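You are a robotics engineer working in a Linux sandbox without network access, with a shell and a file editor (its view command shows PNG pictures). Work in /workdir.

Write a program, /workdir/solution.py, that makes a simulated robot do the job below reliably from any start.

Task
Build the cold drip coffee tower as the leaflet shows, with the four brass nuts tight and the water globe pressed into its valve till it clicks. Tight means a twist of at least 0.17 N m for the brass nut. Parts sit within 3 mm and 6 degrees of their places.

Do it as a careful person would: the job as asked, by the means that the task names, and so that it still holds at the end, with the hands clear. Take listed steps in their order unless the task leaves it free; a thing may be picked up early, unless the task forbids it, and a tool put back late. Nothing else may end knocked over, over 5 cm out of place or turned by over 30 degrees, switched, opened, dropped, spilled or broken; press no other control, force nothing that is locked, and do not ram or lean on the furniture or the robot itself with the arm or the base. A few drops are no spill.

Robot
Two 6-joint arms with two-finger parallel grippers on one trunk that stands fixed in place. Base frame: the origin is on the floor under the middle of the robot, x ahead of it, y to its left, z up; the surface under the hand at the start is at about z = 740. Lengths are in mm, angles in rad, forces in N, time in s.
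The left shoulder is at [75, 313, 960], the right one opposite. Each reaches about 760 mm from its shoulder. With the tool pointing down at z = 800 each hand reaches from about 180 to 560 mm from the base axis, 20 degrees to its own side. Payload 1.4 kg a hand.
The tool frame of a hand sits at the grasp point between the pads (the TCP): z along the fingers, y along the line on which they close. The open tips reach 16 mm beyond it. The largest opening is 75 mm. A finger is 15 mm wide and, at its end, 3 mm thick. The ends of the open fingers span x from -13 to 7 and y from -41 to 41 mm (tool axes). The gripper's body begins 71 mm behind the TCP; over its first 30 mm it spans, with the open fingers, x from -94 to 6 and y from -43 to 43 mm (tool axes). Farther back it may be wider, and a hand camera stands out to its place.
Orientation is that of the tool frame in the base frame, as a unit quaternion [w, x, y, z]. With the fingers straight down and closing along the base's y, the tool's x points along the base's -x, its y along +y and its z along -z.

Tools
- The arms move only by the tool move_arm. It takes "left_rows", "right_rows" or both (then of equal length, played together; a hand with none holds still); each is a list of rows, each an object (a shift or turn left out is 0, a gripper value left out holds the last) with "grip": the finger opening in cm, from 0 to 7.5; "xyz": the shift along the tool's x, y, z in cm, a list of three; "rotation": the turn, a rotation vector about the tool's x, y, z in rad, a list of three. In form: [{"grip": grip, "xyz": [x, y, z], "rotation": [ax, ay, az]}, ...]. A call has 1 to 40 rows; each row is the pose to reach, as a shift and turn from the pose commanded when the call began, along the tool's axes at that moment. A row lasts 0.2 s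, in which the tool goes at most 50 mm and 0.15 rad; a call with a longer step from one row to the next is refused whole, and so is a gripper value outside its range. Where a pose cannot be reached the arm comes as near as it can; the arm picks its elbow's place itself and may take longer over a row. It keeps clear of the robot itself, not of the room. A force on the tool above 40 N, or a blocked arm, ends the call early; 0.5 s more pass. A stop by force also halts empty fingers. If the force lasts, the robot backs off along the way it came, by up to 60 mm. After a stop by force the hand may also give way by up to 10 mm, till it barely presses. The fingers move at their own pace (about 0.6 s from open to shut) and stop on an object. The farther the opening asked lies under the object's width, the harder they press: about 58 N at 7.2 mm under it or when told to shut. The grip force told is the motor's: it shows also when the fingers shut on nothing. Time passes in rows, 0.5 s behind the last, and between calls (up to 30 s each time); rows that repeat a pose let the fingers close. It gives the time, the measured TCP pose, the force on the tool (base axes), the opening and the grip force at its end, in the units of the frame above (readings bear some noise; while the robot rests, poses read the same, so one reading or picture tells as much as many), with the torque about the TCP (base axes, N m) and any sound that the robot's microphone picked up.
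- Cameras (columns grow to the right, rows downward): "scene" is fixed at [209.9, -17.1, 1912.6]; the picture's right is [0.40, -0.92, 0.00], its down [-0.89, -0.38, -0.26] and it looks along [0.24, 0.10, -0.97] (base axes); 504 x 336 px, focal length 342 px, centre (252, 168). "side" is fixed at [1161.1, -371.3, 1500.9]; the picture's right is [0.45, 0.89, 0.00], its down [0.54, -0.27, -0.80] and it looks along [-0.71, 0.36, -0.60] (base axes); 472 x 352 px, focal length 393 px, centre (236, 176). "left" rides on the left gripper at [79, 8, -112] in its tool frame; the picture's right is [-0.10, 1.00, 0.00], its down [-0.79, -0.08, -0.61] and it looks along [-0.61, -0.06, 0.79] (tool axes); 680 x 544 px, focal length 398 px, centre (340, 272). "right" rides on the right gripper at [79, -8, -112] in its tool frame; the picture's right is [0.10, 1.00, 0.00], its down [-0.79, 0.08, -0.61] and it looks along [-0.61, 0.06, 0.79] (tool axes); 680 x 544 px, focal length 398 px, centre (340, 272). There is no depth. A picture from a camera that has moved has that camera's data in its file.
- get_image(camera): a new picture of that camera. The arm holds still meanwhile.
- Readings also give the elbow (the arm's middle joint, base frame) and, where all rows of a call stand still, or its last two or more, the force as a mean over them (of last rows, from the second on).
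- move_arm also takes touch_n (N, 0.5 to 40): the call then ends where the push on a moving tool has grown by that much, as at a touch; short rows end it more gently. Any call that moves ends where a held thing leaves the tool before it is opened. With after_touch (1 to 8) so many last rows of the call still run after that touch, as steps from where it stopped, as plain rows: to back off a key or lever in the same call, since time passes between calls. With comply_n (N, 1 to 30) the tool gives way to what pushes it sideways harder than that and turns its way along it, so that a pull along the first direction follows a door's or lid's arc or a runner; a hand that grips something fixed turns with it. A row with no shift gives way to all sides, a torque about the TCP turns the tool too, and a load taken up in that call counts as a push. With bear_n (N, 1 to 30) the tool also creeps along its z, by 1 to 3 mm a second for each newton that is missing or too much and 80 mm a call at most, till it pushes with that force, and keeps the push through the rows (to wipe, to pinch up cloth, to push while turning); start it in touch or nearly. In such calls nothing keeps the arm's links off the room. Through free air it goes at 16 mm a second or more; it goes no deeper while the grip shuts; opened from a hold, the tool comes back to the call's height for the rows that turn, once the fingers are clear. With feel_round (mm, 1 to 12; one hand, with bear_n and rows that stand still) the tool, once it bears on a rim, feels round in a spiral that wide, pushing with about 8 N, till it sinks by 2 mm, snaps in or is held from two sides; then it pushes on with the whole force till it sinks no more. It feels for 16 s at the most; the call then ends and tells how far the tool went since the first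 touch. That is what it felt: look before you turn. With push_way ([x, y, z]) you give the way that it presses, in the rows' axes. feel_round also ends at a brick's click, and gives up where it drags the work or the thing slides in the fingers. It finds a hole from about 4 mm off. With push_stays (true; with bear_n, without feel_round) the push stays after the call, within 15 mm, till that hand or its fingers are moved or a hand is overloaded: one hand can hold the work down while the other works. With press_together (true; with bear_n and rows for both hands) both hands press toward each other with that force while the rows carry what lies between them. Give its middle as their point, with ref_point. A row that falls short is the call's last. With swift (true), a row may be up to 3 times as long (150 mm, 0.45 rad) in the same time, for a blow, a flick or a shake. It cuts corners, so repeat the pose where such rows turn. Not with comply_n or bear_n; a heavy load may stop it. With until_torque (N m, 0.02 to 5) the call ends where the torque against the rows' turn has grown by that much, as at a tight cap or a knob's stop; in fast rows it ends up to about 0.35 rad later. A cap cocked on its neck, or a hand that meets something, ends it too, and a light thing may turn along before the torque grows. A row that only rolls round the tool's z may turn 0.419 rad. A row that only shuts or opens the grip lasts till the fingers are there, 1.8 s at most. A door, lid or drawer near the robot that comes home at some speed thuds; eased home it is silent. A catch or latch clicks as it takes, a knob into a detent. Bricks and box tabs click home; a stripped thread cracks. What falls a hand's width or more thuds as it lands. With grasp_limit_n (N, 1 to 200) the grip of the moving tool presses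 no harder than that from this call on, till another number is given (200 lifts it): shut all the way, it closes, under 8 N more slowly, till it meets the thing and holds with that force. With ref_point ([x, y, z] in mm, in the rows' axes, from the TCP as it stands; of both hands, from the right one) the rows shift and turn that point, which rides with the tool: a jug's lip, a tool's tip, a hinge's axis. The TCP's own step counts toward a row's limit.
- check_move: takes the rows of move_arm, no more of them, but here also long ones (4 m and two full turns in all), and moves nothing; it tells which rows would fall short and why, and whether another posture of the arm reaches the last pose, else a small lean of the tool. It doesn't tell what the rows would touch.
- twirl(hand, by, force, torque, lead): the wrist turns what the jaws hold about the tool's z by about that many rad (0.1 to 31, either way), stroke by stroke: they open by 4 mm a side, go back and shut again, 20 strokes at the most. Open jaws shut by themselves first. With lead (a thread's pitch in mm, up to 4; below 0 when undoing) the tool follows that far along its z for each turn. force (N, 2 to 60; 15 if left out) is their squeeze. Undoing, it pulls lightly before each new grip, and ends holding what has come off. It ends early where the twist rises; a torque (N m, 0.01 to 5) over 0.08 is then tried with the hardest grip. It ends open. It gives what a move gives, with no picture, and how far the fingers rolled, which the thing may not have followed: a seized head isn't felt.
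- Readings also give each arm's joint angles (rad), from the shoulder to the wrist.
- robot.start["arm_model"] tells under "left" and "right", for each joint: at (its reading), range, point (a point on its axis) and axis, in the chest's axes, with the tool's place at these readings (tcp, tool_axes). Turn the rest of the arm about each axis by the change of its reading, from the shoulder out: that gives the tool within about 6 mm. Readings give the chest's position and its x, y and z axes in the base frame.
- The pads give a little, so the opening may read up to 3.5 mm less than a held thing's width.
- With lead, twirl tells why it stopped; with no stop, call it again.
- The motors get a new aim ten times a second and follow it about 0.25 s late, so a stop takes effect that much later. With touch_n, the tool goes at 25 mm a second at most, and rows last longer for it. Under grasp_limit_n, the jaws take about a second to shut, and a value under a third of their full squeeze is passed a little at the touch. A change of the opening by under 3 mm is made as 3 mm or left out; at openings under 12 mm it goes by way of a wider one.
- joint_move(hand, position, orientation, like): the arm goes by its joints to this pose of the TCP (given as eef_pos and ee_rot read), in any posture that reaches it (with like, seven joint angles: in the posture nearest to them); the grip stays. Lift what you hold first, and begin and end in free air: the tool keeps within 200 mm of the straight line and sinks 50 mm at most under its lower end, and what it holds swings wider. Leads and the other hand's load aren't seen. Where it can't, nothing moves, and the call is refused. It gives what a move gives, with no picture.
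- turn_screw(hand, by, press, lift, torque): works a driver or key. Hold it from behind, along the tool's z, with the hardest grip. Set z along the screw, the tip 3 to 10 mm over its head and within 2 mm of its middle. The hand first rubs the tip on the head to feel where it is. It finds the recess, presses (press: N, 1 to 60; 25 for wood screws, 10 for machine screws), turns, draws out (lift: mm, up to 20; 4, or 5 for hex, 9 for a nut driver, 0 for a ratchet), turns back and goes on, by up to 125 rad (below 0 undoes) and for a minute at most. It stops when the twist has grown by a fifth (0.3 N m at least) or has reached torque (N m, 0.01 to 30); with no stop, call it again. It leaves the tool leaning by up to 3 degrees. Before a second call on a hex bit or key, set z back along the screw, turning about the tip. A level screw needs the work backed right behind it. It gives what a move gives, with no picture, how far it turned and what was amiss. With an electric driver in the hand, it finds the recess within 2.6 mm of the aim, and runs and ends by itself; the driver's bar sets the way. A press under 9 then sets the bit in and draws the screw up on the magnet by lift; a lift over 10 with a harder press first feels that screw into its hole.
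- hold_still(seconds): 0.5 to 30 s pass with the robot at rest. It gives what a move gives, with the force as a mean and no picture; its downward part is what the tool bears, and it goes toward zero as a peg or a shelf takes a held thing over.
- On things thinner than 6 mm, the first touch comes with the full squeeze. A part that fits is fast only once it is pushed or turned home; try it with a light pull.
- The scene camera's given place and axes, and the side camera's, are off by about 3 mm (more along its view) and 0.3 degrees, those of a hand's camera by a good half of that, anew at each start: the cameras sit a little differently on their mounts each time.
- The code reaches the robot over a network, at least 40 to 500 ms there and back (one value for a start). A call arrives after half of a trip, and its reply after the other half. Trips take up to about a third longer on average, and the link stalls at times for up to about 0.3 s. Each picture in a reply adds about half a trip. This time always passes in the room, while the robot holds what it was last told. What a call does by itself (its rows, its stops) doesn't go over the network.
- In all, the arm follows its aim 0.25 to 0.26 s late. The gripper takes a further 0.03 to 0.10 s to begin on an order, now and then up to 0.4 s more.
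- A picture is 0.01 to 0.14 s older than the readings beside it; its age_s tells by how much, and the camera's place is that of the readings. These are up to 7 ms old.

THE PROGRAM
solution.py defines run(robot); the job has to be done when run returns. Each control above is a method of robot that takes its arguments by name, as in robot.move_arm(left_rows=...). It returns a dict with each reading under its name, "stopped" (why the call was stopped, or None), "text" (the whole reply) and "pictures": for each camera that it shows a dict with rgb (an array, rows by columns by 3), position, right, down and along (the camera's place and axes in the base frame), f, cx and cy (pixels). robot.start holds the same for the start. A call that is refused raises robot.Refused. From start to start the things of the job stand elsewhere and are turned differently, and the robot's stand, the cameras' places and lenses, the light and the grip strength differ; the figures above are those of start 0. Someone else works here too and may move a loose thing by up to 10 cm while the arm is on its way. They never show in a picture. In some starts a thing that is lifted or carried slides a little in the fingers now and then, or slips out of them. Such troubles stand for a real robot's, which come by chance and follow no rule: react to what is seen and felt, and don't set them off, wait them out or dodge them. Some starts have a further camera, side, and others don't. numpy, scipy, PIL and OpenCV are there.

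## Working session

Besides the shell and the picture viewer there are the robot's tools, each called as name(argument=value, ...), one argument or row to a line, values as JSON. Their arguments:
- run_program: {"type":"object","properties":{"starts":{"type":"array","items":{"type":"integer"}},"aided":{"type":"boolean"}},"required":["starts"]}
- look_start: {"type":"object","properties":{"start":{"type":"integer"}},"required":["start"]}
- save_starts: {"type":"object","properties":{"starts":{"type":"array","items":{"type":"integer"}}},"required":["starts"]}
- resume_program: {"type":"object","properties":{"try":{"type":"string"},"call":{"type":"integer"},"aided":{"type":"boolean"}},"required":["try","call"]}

Start 0 reads:
clock: 0.0
left_eef_pos: [237.3, 489.9, 961.5]
left_ee_rot: [-0.001, -0.001, 1.0, 0.007]
left_ft_force: [-0.3, 0.6, -0.3]
left_torque: [0.01, 0.0, -0.02]
left_gripper_width: 75.1
left_grip_force: 0.1
left_joint angles: [-0.703, 0.07, 0.0, 1.826, 1.237, 1.583, -0.7]
left_elbow: [89.0, 324.9, 1222.9]
right_eef_pos: [281.6, -431.4, 959.5]
right_ee_rot: [-0.005, 0.003, 1.0, -0.007]
right_ft_force: [0.8, 0.3, -1.0]
right_torque: [-0.03, 0.01, 0.0]
right_gripper_width: 75.1
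right_grip_force: 0.1
right_joint angles: [-0.45, 0.098, 0.0, 1.805, 1.241, 1.587, -0.445]
right_elbow: [100.9, -320.1, 1223.0]
chest position: [-0.0, 0.1, 960.1]
chest axes: [[1.0, 0.0, 0.0], [0.0, 1.0, 0.0], [0.0, 0.0, 1.0]]
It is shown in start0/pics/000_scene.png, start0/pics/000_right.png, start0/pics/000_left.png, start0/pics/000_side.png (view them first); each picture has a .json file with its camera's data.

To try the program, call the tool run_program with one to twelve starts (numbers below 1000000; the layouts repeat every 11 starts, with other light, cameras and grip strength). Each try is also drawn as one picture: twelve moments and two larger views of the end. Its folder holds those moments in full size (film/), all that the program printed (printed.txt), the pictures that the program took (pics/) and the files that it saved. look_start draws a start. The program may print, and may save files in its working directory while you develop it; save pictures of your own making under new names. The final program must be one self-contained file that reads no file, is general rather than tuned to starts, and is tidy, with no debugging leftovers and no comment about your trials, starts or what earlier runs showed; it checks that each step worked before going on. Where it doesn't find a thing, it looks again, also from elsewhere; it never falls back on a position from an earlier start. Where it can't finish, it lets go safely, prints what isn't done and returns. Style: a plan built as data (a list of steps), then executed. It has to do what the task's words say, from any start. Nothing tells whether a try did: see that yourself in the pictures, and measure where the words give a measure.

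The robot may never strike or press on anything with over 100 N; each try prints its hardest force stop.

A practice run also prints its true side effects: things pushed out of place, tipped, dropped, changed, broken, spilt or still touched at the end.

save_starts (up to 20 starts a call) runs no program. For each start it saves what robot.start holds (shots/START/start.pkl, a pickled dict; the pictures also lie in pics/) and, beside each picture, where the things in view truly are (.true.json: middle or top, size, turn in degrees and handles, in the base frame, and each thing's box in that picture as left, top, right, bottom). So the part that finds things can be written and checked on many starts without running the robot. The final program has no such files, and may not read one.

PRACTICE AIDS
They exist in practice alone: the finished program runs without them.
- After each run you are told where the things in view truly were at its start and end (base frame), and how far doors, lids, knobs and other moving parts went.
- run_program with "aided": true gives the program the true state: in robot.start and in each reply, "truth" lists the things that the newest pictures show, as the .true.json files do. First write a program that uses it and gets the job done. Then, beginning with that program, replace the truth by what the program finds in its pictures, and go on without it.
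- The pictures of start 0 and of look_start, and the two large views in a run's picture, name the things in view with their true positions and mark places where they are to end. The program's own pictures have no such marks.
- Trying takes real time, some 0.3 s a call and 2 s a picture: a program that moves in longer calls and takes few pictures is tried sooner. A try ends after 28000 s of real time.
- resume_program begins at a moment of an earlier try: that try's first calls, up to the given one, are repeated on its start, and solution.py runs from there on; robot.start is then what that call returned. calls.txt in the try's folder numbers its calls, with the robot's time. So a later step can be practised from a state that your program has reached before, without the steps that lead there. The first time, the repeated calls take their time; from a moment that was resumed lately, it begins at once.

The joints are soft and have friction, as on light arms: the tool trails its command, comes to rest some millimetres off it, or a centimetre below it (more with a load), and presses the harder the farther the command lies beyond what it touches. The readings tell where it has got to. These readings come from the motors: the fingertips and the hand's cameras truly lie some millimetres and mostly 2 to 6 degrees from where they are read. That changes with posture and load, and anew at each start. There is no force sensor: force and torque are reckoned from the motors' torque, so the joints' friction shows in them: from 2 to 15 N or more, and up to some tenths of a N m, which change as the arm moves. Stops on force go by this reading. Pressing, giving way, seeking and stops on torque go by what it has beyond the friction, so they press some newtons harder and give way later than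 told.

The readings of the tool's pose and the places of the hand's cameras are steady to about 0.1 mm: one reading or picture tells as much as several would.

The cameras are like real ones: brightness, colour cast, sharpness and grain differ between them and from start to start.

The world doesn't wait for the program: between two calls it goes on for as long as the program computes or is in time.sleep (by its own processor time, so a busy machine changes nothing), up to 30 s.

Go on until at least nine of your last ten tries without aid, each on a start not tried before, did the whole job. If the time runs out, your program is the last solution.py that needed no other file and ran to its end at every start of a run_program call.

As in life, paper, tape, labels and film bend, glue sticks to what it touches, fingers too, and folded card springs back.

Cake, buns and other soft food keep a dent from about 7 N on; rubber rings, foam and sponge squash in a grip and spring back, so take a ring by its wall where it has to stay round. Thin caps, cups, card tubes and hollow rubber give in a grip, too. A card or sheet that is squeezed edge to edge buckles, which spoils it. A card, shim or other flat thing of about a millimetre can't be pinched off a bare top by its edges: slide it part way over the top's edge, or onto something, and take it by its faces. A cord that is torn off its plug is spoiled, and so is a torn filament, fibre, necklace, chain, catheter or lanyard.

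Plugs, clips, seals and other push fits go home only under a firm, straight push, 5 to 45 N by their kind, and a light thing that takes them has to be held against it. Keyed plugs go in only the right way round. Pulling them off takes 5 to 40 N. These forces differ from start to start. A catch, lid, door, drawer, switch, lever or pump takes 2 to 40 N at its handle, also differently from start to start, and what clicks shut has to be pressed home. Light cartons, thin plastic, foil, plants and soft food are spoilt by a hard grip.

```bash
cd /workdir; ls -laR . | head -50; cat start0/pics/*.json; nproc; free -g; python3 -c "import cv2, scipy, numpy; print(cv2.__version__, scipy.__version__, numpy.__version__)"; python3 --version
```

```text
.:
total 16
drwxr-xr-x  4 agent agent 4096 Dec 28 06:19 .
drwxr-xr-x 22 root  root  4096 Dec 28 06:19 ..
drwxr-xr-x  2 agent agent 4096 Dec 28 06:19 pics
drwxr-xr-x  3 agent agent 4096 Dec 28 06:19 start0

./pics:
total 8
drwxr-xr-x 2 agent agent 4096 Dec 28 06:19 .
drwxr-xr-x 4 agent agent 4096 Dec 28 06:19 ..

./start0:
total 12
drwxr-xr-x 3 agent agent 4096 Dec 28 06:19 .
drwxr-xr-x 4 agent agent 4096 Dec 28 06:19 ..
drwxr-xr-x 2 agent agent 4096 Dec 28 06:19 pics

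./start0/pics:
total 1452
drwxr-xr-x 2 agent agent   4096 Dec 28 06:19 .
drwxr-xr-x 3 agent agent   4096 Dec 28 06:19 ..
-rw-r--r-- 1 agent agent    197 Jan  1  1970 000_left.json
-rw-r--r-- 1 agent agent 489164 Jan  1  1970 000_left.png
-rw-r--r-- 1 agent agent    198 Jan  1  1970 000_right.json
-rw-r--r-- 1 agent agent 397044 Jan  1  1970 000_right.png
-rw-r--r-- 1 agent agent    196 Jan  1  1970 000_scene.json
-rw-r--r-- 1 agent agent 276692 Jan  1  1970 000_scene.png
-rw-r--r-- 1 agent agent    196 Jan  1  1970 000_side.json
-rw-r--r-- 1 agent agent 291088 Jan  1  1970 000_side.png
{"position": [159.0, 495.6, 1073.5], "right": [0.0947, 0.9954, 0.0123], "down": [0.7881, -0.0826, 0.6099], "along": [0.6081, -0.0481, -0.7923], "f": 398.5, "cx": 340.0, "cy": 272.0, "age_s": 0.033}{"position": [203.0, -437.3, 1073.4], "right": [-0.0922, 0.9957, -0.0138], "down": [0.7935, 0.0818, 0.6031], "along": [0.6015, 0.0447, -0.7975], "f": 398.5, "cx": 340.0, "cy": 272.0, "age_s": 0.043}{"position": [209.9, -17.1, 1912.6], "right": [0.3954, -0.9185, 0.0], "down": [-0.8866, -0.3816, -0.2612], "along": [0.2399, 0.1033, -0.9653], "f": 341.7, "cx": 252.0, "cy": 168.0, "age_s": 0.096}{"position": [1161.1, -371.3, 1500.9], "right": [0.4508, 0.8926, 0.0], "down": [0.5379, -0.2717, -0.798], "along": [-0.7123, 0.3598, -0.6026], "f": 392.7, "cx": 236.0, "cy": 176.0, "age_s": 0.039}2
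               total        used        free      shared  buff/cache   available
Mem:               3           0           3           0           0           3
Swap:              0           0           0
4.12.0 1.16.1 2.3.5
Python 3.13.15
```

View /workdir/start0/pics/000_scene.png

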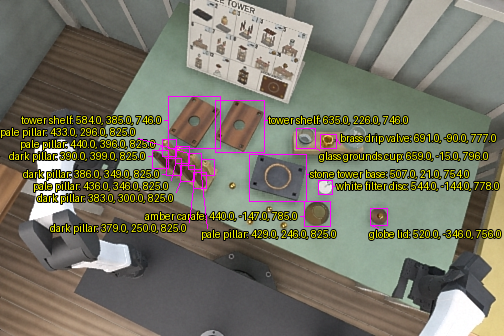

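View /workdir/start0/pics/000_right.png

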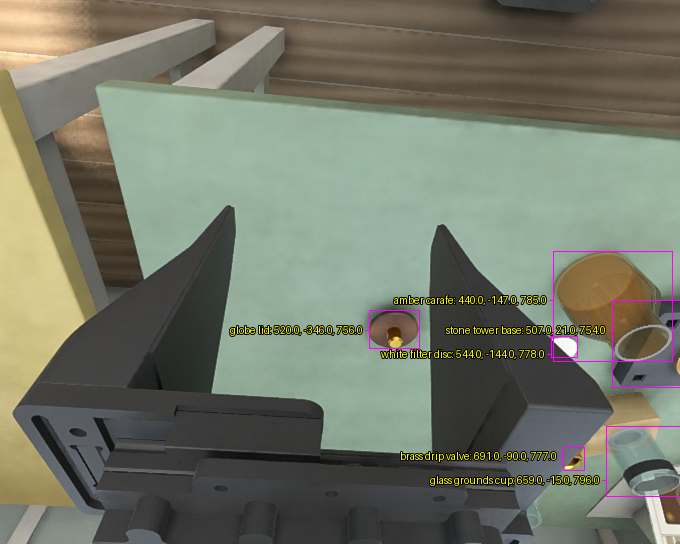

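View /workdir/start0/pics/000_left.png

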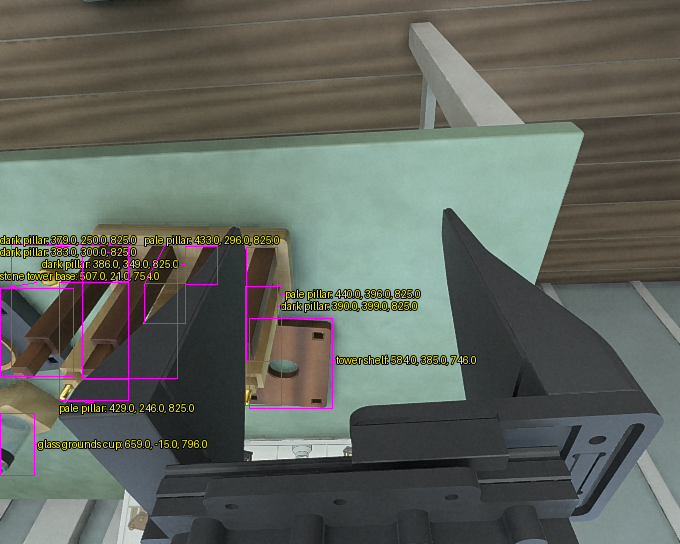

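View /workdir/start0/pics/000_side.png

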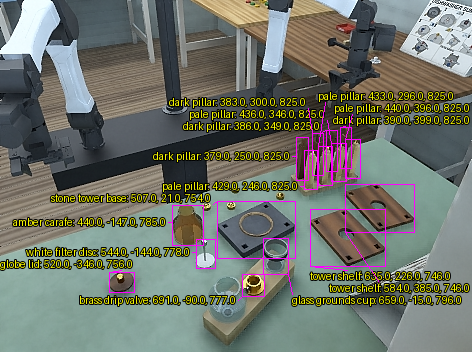

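save_starts(
  starts=[0,1,2,3,4,5,6,7,8,9,10],
)

```text
shots/0: start.pkl, pics/000_scene.true.json, pics/000_right.true.json, pics/000_left.true.json, pics/000_side.true.json
shots/1: start.pkl, pics/000_scene.true.json, pics/000_right.true.json, pics/000_left.true.json, pics/000_side.true.json
shots/2: start.pkl, pics/000_scene.true.json, pics/000_right.true.json, pics/000_left.true.json, pics/000_side.true.json
shots/3: start.pkl, pics/000_scene.true.json, pics/000_right.true.json, pics/000_left.true.json, pics/000_side.true.json
shots/4: start.pkl, pics/000_scene.true.json, pics/000_right.true.json, pics/000_left.true.json, pics/000_side.true.json
shots/5: start.pkl, pics/000_scene.true.json, pics/000_right.true.json, pics/000_left.true.json, pics/000_side.true.json
shots/6: start.pkl, pics/000_scene.true.json, pics/000_right.true.json, pics/000_left.true.json, pics/000_side.true.json
shots/7: start.pkl, pics/000_scene.true.json, pics/000_right.true.json, pics/000_left.true.json, pics/000_side.true.json
shots/8: start.pkl, pics/000_scene.true.json, pics/000_right.true.json, pics/000_left.true.json, pics/000_side.true.json
shots/9: start.pkl, pics/000_scene.true.json, pics/000_right.true.json, pics/000_left.true.json, pics/000_side.true.json
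shots/10: start.pkl, pics/000_scene.true.json, pics/000_right.true.json, pics/000_left.true.json, pics/000_side.true.json
```

```bash
cd /workdir; ls shots/0 shots/0/pics; cat shots/0/pics/000_scene.true.json; echo; cat shots/0/pics/000_side.true.json; echo; python3 -c "
import pickle
d=pickle.load(open('shots/0/start.pkl','rb'))
for k,v in d.items():
    if k=='pictures':
        for c,p in v.items(): print(c,{a:(b if a!='rgb' else b.shape) for a,b in p.items()})
    else: print(k,v)
"
```

```text
shots/0:
pics
start.pkl

shots/0/pics:
000_left.json
000_left.png
000_left.true.json
000_right.json
000_right.png
000_right.true.json
000_scene.json
000_scene.png
000_scene.true.json
000_side.json
000_side.png
000_side.true.json
{"time_s": 0.0, "things": [{"name": "stone tower base", "centre": [507.0, 21.0, 754.0], "size": [174.0, 124.0, 29.0], "yaw": -82.0, "tilt": 0, "foot_top_z": [740.0, 769.0], "box": [249, 154, 306, 201]}, {"name": "amber carafe", "centre": [440.0, -147.0, 785.0], "size": [78.0, 78.0, 90.0], "yaw": -102.0, "tilt": 0, "foot_top_z": [740.0, 830.0], "box": [304, 201, 330, 226]}, {"name": "dark pillar", "centre": [390.0, 399.0, 825.0], "size": [20.0, 20.0, 160.0], "yaw": -94.0, "tilt": 0, "foot_top_z": [745.0, 905.0], "box": [152, 150, 168, 168]}, {"name": "pale pillar", "centre": [440.0, 396.0, 825.0], "size": [20.0, 20.0, 132.0], "yaw": -94.0, "tilt": 0, "foot_top_z": [759.0, 891.0], "box": [162, 139, 176, 156]}, {"name": "dark pillar", "centre": [386.0, 349.0, 825.0], "size": [20.0, 20.0, 160.0], "yaw": -94.0, "tilt": 0, "foot_top_z": [745.0, 905.0], "box": [166, 158, 181, 175]}, {"name": "pale pillar", "centre": [436.0, 346.0, 825.0], "size": [20.0, 20.0, 132.0], "yaw": -94.0, "tilt": 0, "foot_top_z": [759.0, 891.0], "box": [175, 146, 189, 163]}, {"name":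 "dark pillar", "centre": [383.0, 300.0, 825.0], "size": [20.0, 20.0, 160.0], "yaw": -94.0, "tilt": 0, "foot_top_z": [745.0, 905.0], "box": [180, 165, 194, 181]}, {"name": "pale pillar", "centre": [433.0, 296.0, 825.0], "size": [20.0, 20.0, 132.0], "yaw": -94.0, "tilt": 0, "foot_top_z": [759.0, 891.0], "box": [188, 153, 201, 169]}, {"name": "dark pillar", "centre": [379.0, 250.0, 825.0], "size": [20.0, 20.0, 160.0], "yaw": -94.0, "tilt": 0, "foot_top_z": [745.0, 905.0], "box": [193, 172, 206, 188]}, {"name": "pale pillar", "centre": [429.0, 246.0, 825.0], "size": [20.0, 20.0, 132.0], "yaw": -94.0, "tilt": 0, "foot_top_z": [759.0, 891.0], "box": [201, 159, 214, 175]}, {"name": "tower shelf", "centre": [635.0, 226.0, 746.0], "size": [170.0, 120.0, 12.0], "yaw": -2.0, "tilt": 0, "foot_top_z": [740.0, 752.0], "box": [215, 100, 264, 152]}, {"name": "tower shelf", "centre": [584.0, 385.0, 746.0], "size": [170.0, 120.0, 12.0], "yaw": -7.0, "tilt": 0, "foot_top_z": [740.0, 752.0], "box": [168, 96, 220, 148]}, {"name": "glass grounds cup", "centre": [659.0, -15.0, 796.0], "size": [54.0, 54.0, 92.0], "yaw": -68.0, "tilt": 0, "foot_top_z": [750.0, 842.0], "box": [296, 128, 315, 148]}, {"name": "white filter disc", "centre": [544.0, -144.0, 778.0], "size": [47.0, 47.0, 76.0], "yaw": -71.0, "tilt": 0, "foot_top_z": [740.0, 816.0], "box": [318, 180, 332, 194]}, {"name": "brass drip valve", "centre": [691.0, -90.0, 777.0], "size": [54.0, 50.0, 50.0], "yaw": -68.0, "tilt": 0, "foot_top_z": [752.0, 802.0], "box": [320, 134, 336, 148]}, {"name": "globe lid", "centre": [520.0, -346.0, 756.0], "size": [56.0, 56.0, 32.0], "yaw": -79.0, "tilt": 0, "foot_top_z": [740.0, 772.0], "box": [370, 208, 387, 225]}]}
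{"time_s": 0.0, "things": [{"name": "stone tower base", "centre": [507.0, 21.0, 754.0], "size": [174.0, 124.0, 29.0], "yaw": -82.0, "tilt": 0, "foot_top_z": [740.0, 769.0], "box": [217, 201, 295, 258]}, {"name": "amber carafe", "centre": [440.0, -147.0, 785.0], "size": [78.0, 78.0, 90.0], "yaw": -102.0, "tilt": 0, "foot_top_z": [740.0, 830.0], "box": [172, 205, 203, 245]}, {"name": "dark pillar", "centre": [390.0, 399.0, 825.0], "size": [20.0, 20.0, 160.0], "yaw": -94.0, "tilt": 0, "foot_top_z": [745.0, 905.0], "box": [340, 127, 351, 168]}, {"name": "pale pillar", "centre": [440.0, 396.0, 825.0], "size": [20.0, 20.0, 132.0], "yaw": -94.0, "tilt": 0, "foot_top_z": [759.0, 891.0], "box": [345, 139, 360, 178]}, {"name": "dark pillar", "centre": [386.0, 349.0, 825.0], "size": [20.0, 20.0, 160.0], "yaw": -94.0, "tilt": 0, "foot_top_z": [745.0, 905.0], "box": [326, 130, 337, 171]}, {"name": "pale pillar", "centre": [436.0, 346.0, 825.0], "size": [20.0, 20.0, 132.0], "yaw": -94.0, "tilt": 0, "foot_top_z": [759.0, 891.0], "box": [331, 143, 346, 181]}, {"name": "dark pillar", "centre": [383.0, 300.0, 825.0], "size": [20.0, 20.0, 160.0], "yaw": -94.0, "tilt": 0, "foot_top_z": [745.0, 905.0], "box": [312, 133, 323, 175]}, {"name": "pale pillar", "centre": [433.0, 296.0, 825.0], "size": [20.0, 20.0, 132.0], "yaw": -94.0, "tilt": 0, "foot_top_z": [759.0, 891.0], "box": [318, 146, 332, 185]}, {"name": "dark pillar", "centre": [379.0, 250.0, 825.0], "size": [20.0, 20.0, 160.0], "yaw": -94.0, "tilt": 0, "foot_top_z": [745.0, 905.0], "box": [296, 137, 308, 180]}, {"name": "pale pillar", "centre": [429.0, 246.0, 825.0], "size": [20.0, 20.0, 132.0], "yaw": -94.0, "tilt": 0, "foot_top_z": [759.0, 891.0], "box": [304, 150, 317, 189]}, {"name": "tower shelf", "centre": [635.0, 226.0, 746.0],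 "size": [170.0, 120.0, 12.0], "yaw": -2.0, "tilt": 0, "foot_top_z": [740.0, 752.0], "box": [310, 209, 385, 266]}, {"name": "tower shelf", "centre": [584.0, 385.0, 746.0], "size": [170.0, 120.0, 12.0], "yaw": -7.0, "tilt": 0, "foot_top_z": [740.0, 752.0], "box": [345, 184, 414, 232]}, {"name": "glass grounds cup", "centre": [659.0, -15.0, 796.0], "size": [54.0, 54.0, 92.0], "yaw": -68.0, "tilt": 0, "foot_top_z": [750.0, 842.0], "box": [263, 238, 288, 274]}, {"name": "white filter disc", "centre": [544.0, -144.0, 778.0], "size": [47.0, 47.0, 76.0], "yaw": -71.0, "tilt": 0, "foot_top_z": [740.0, 816.0], "box": [196, 239, 215, 268]}, {"name": "brass drip valve", "centre": [691.0, -90.0, 777.0], "size": [54.0, 50.0, 50.0], "yaw": -68.0, "tilt": 0, "foot_top_z": [752.0, 802.0], "box": [242, 274, 264, 296]}, {"name": "globe lid", "centre": [520.0, -346.0, 756.0], "size": [56.0, 56.0, 32.0], "yaw": -79.0, "tilt": 0, "foot_top_z": [740.0, 772.0], "box": [109, 272, 134, 292]}]}
stopped None
text clock: 0.0
left_eef_pos: [237.3, 489.9, 961.5]
left_ee_rot: [-0.001, -0.001, 1.0, 0.007]
left_ft_force: [-0.3, 0.6, -0.3]
left_torque: [0.01, 0.0, -0.02]
left_gripper_width: 75.1
left_grip_force: 0.1
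left_joint angles: [-0.703, 0.07, 0.0, 1.826, 1.237, 1.583, -0.7]
left_elbow: [89.0, 324.9, 1222.9]
right_eef_pos: [281.6, -431.4, 959.5]
right_ee_rot: [-0.005, 0.003, 1.0, -0.007]
right_ft_force: [0.8, 0.3, -1.0]
right_torque: [-0.03, 0.01, 0.0]
right_gripper_width: 75.1
right_grip_force: 0.1
right_joint angles: [-0.45, 0.098, 0.0, 1.805, 1.241, 1.587, -0.445]
right_elbow: [100.9, -320.1, 1223.0]
chest position: [-0.0, 0.1, 960.1]
chest axes: [[1.0, 0.0, 0.0], [0.0, 1.0, 0.0], [0.0, 0.0, 1.0]]
clock 0.0
left_eef_pos [237.3, 489.9, 961.5]
left_ee_rot [-0.001, -0.001, 1.0, 0.007]
left_ft_force [-0.3, 0.6, -0.3]
left_torque [0.01, 0.0, -0.02]
left_gripper_width 75.1
left_grip_force 0.1
left_joint angles [-0.703, 0.07, 0.0, 1.826, 1.237, 1.583, -0.7]
left_elbow [89.0, 324.9, 1222.9]
right_eef_pos [281.6, -431.4, 959.5]
right_ee_rot [-0.005, 0.003, 1.0, -0.007]
right_ft_force [0.8, 0.3, -1.0]
right_torque [-0.03, 0.01, 0.0]
right_gripper_width 75.1
right_grip_force 0.1
right_joint angles [-0.45, 0.098, 0.0, 1.805, 1.241, 1.587, -0.445]
right_elbow [100.9, -320.1, 1223.0]
chest position [-0.0, 0.1, 960.1]
chest axes [[1.0, 0.0, 0.0], [0.0, 1.0, 0.0], [0.0, 0.0, 1.0]]
scene {'position': array([ 209.9,  -17.1, 1912.6]), 'right': array([ 0.3954, -0.9185,  0.    ]), 'down': array([-0.8866, -0.3816, -0.2612]), 'along': array([ 0.2399,  0.1033, -0.9653]), 'f': 341.7, 'cx': 252.0, 'cy': 168.0, 'age_s': 0.096, 'rgb': (336, 504, 3)}
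right {'position': array([ 203. , -437.3, 1073.4]), 'right': array([-0.0922,  0.9957, -0.0138]), 'down': array([0.7935, 0.0818, 0.6031]), 'along': array([ 0.6015,  0.0447, -0.7975]), 'f': 398.5, 'cx': 340.0, 'cy': 272.0, 'age_s': 0.043, 'rgb': (544, 680, 3)}
left {'position': array([ 159. ,  495.6, 1073.5]), 'right': array([0.0947, 0.9954, 0.0123]), 'down': array([ 0.7881, -0.0826,  0.6099]), 'along': array([ 0.6081, -0.0481, -0.7923]), 'f': 398.5, 'cx': 340.0, 'cy': 272.0, 'age_s': 0.033, 'rgb': (544, 680, 3)}
side {'position': array([1161.1, -371.3, 1500.9]), 'right': array([0.4508, 0.8926, 0.    ]), 'down': array([ 0.5379, -0.2717, -0.798 ]), 'along': array([-0.7123,  0.3598, -0.6026]), 'f': 392.7, 'cx': 236.0, 'cy': 176.0, 'age_s': 0.039, 'rgb': (352, 472, 3)}
arm_model {'left': {'at': [-0.70267, 0.07051, 0.0, 1.82544, 1.23796, 1.58232, -0.70023], 'range': [[-2.58309, 3.01942], [-1.53589, 2.05949], [0.0, 0.0], [0.03491, 3.05433], [-1.53589, 1.53589], [0.03491, 3.10669], [-2.05949, 2.05949]], 'point': [[60.0, 300.0, -40.9], [75.3, 312.9, 0.0], [75.3, 312.9, 0.0], [89.5, 324.9, 263.3], [281.2, 487.4, 241.9], [311.8, 513.3, 168.3], [281.6, 488.2, 132.7]], 'axis': [[0.0, 0.0, -1.0], [-0.6463, 0.7631, 0.0], [0.0, 0.0, 0.0], [-0.6463, 0.7631, 0.0], [-0.6463, 0.7631, 0.0], [0.7631, 0.6463, 0.0078], [0.0015, -0.0138, 0.9999]], 'slides': [False, False, False, False, False, False, False], 'tcp': [237.4, 489.9, 1.7], 'tool_axes': [[-1.0, -0.0025, 0.0015], [-0.0025, 0.9999, 0.0138], [-0.0015, 0.0138, -0.9999]]}, 'right': {'at': [-0.45099, 0.09809, 0.0, 1.80484, 1.24163, 1.5872, -0.44541], 'range': [[-2.58309, 3.01942], [-1.53589, 2.05949], [0.0, 0.0], [0.03491, 3.05433], [-1.53589, 1.53589], [0.03491, 3.10669], [-2.05949, 2.05949]], 'point': [[60.0, -300.0, -40.9], [78.0, -308.7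, 0.0], [78.0, -308.7, 0.0], [101.3, -320.0, 262.7], [327.3, -429.5, 239.6], [362.7, -446.6, 165.5], [326.8, -429.9, 130.3]], 'axis': [[0.0, 0.0, 1.0], [0.4359, 0.9, 0.0], [0.0, 0.0, 0.0], [0.4359, 0.9, 0.0], [0.4359, 0.9, 0.0], [-0.9, 0.4359, 0.0029], [-0.0097, -0.0135, -0.9999]], 'slides': [False, False, False, False, False, False, False], 'tcp': [281.5, -431.4, -0.3], 'tool_axes': [[-0.9999, 0.0057, 0.0096], [0.0056, 0.9999, -0.0135], [-0.0097, -0.0135, -0.9999]]}}
```

```bash
cd /workdir; mkdir -p v; python3 -c "
import pickle,cv2,numpy as np
d=pickle.load(open('shots/0/start.pkl','rb'))
im=d['pictures']['scene']['rgb'][:,:,::-1]
cv2.imwrite('v/a.png',cv2.resize(im,None,fx=3,fy=3,interpolation=cv2.INTER_CUBIC))
cv2.imwrite('v/b.png',cv2.resize(im[0:115,175:315],None,fx=9,fy=9,interpolation=cv2.INTER_CUBIC))
im=d['pictures']['side']['rgb'][:,:,::-1]
cv2.imwrite('v/c.png',cv2.resize(im[110:352,90:430],None,fx=4,fy=4,interpolation=cv2.INTER_CUBIC))
ims=[pickle.load(open(f'shots/{i}/start.pkl','rb'))['pictures']['scene']['rgb'][:,:,::-1] for i in range(11)]
print([i.shape for i in ims])
ims=[cv2.resize(i,(504,336)) for i in ims]
ims.append(ims[0]*0)
cv2.imwrite('v/d.png',np.vstack([np.hstack(ims[i*3:i*3+3]) for i in range(4)]))
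"
```

```text
[(336, 504, 3), (336, 504, 3), (336, 504, 3), (336, 504, 3), (336, 504, 3), (336, 504, 3), (336, 504, 3), (336, 504, 3), (336, 504, 3), (336, 504, 3), (336, 504, 3)]
```

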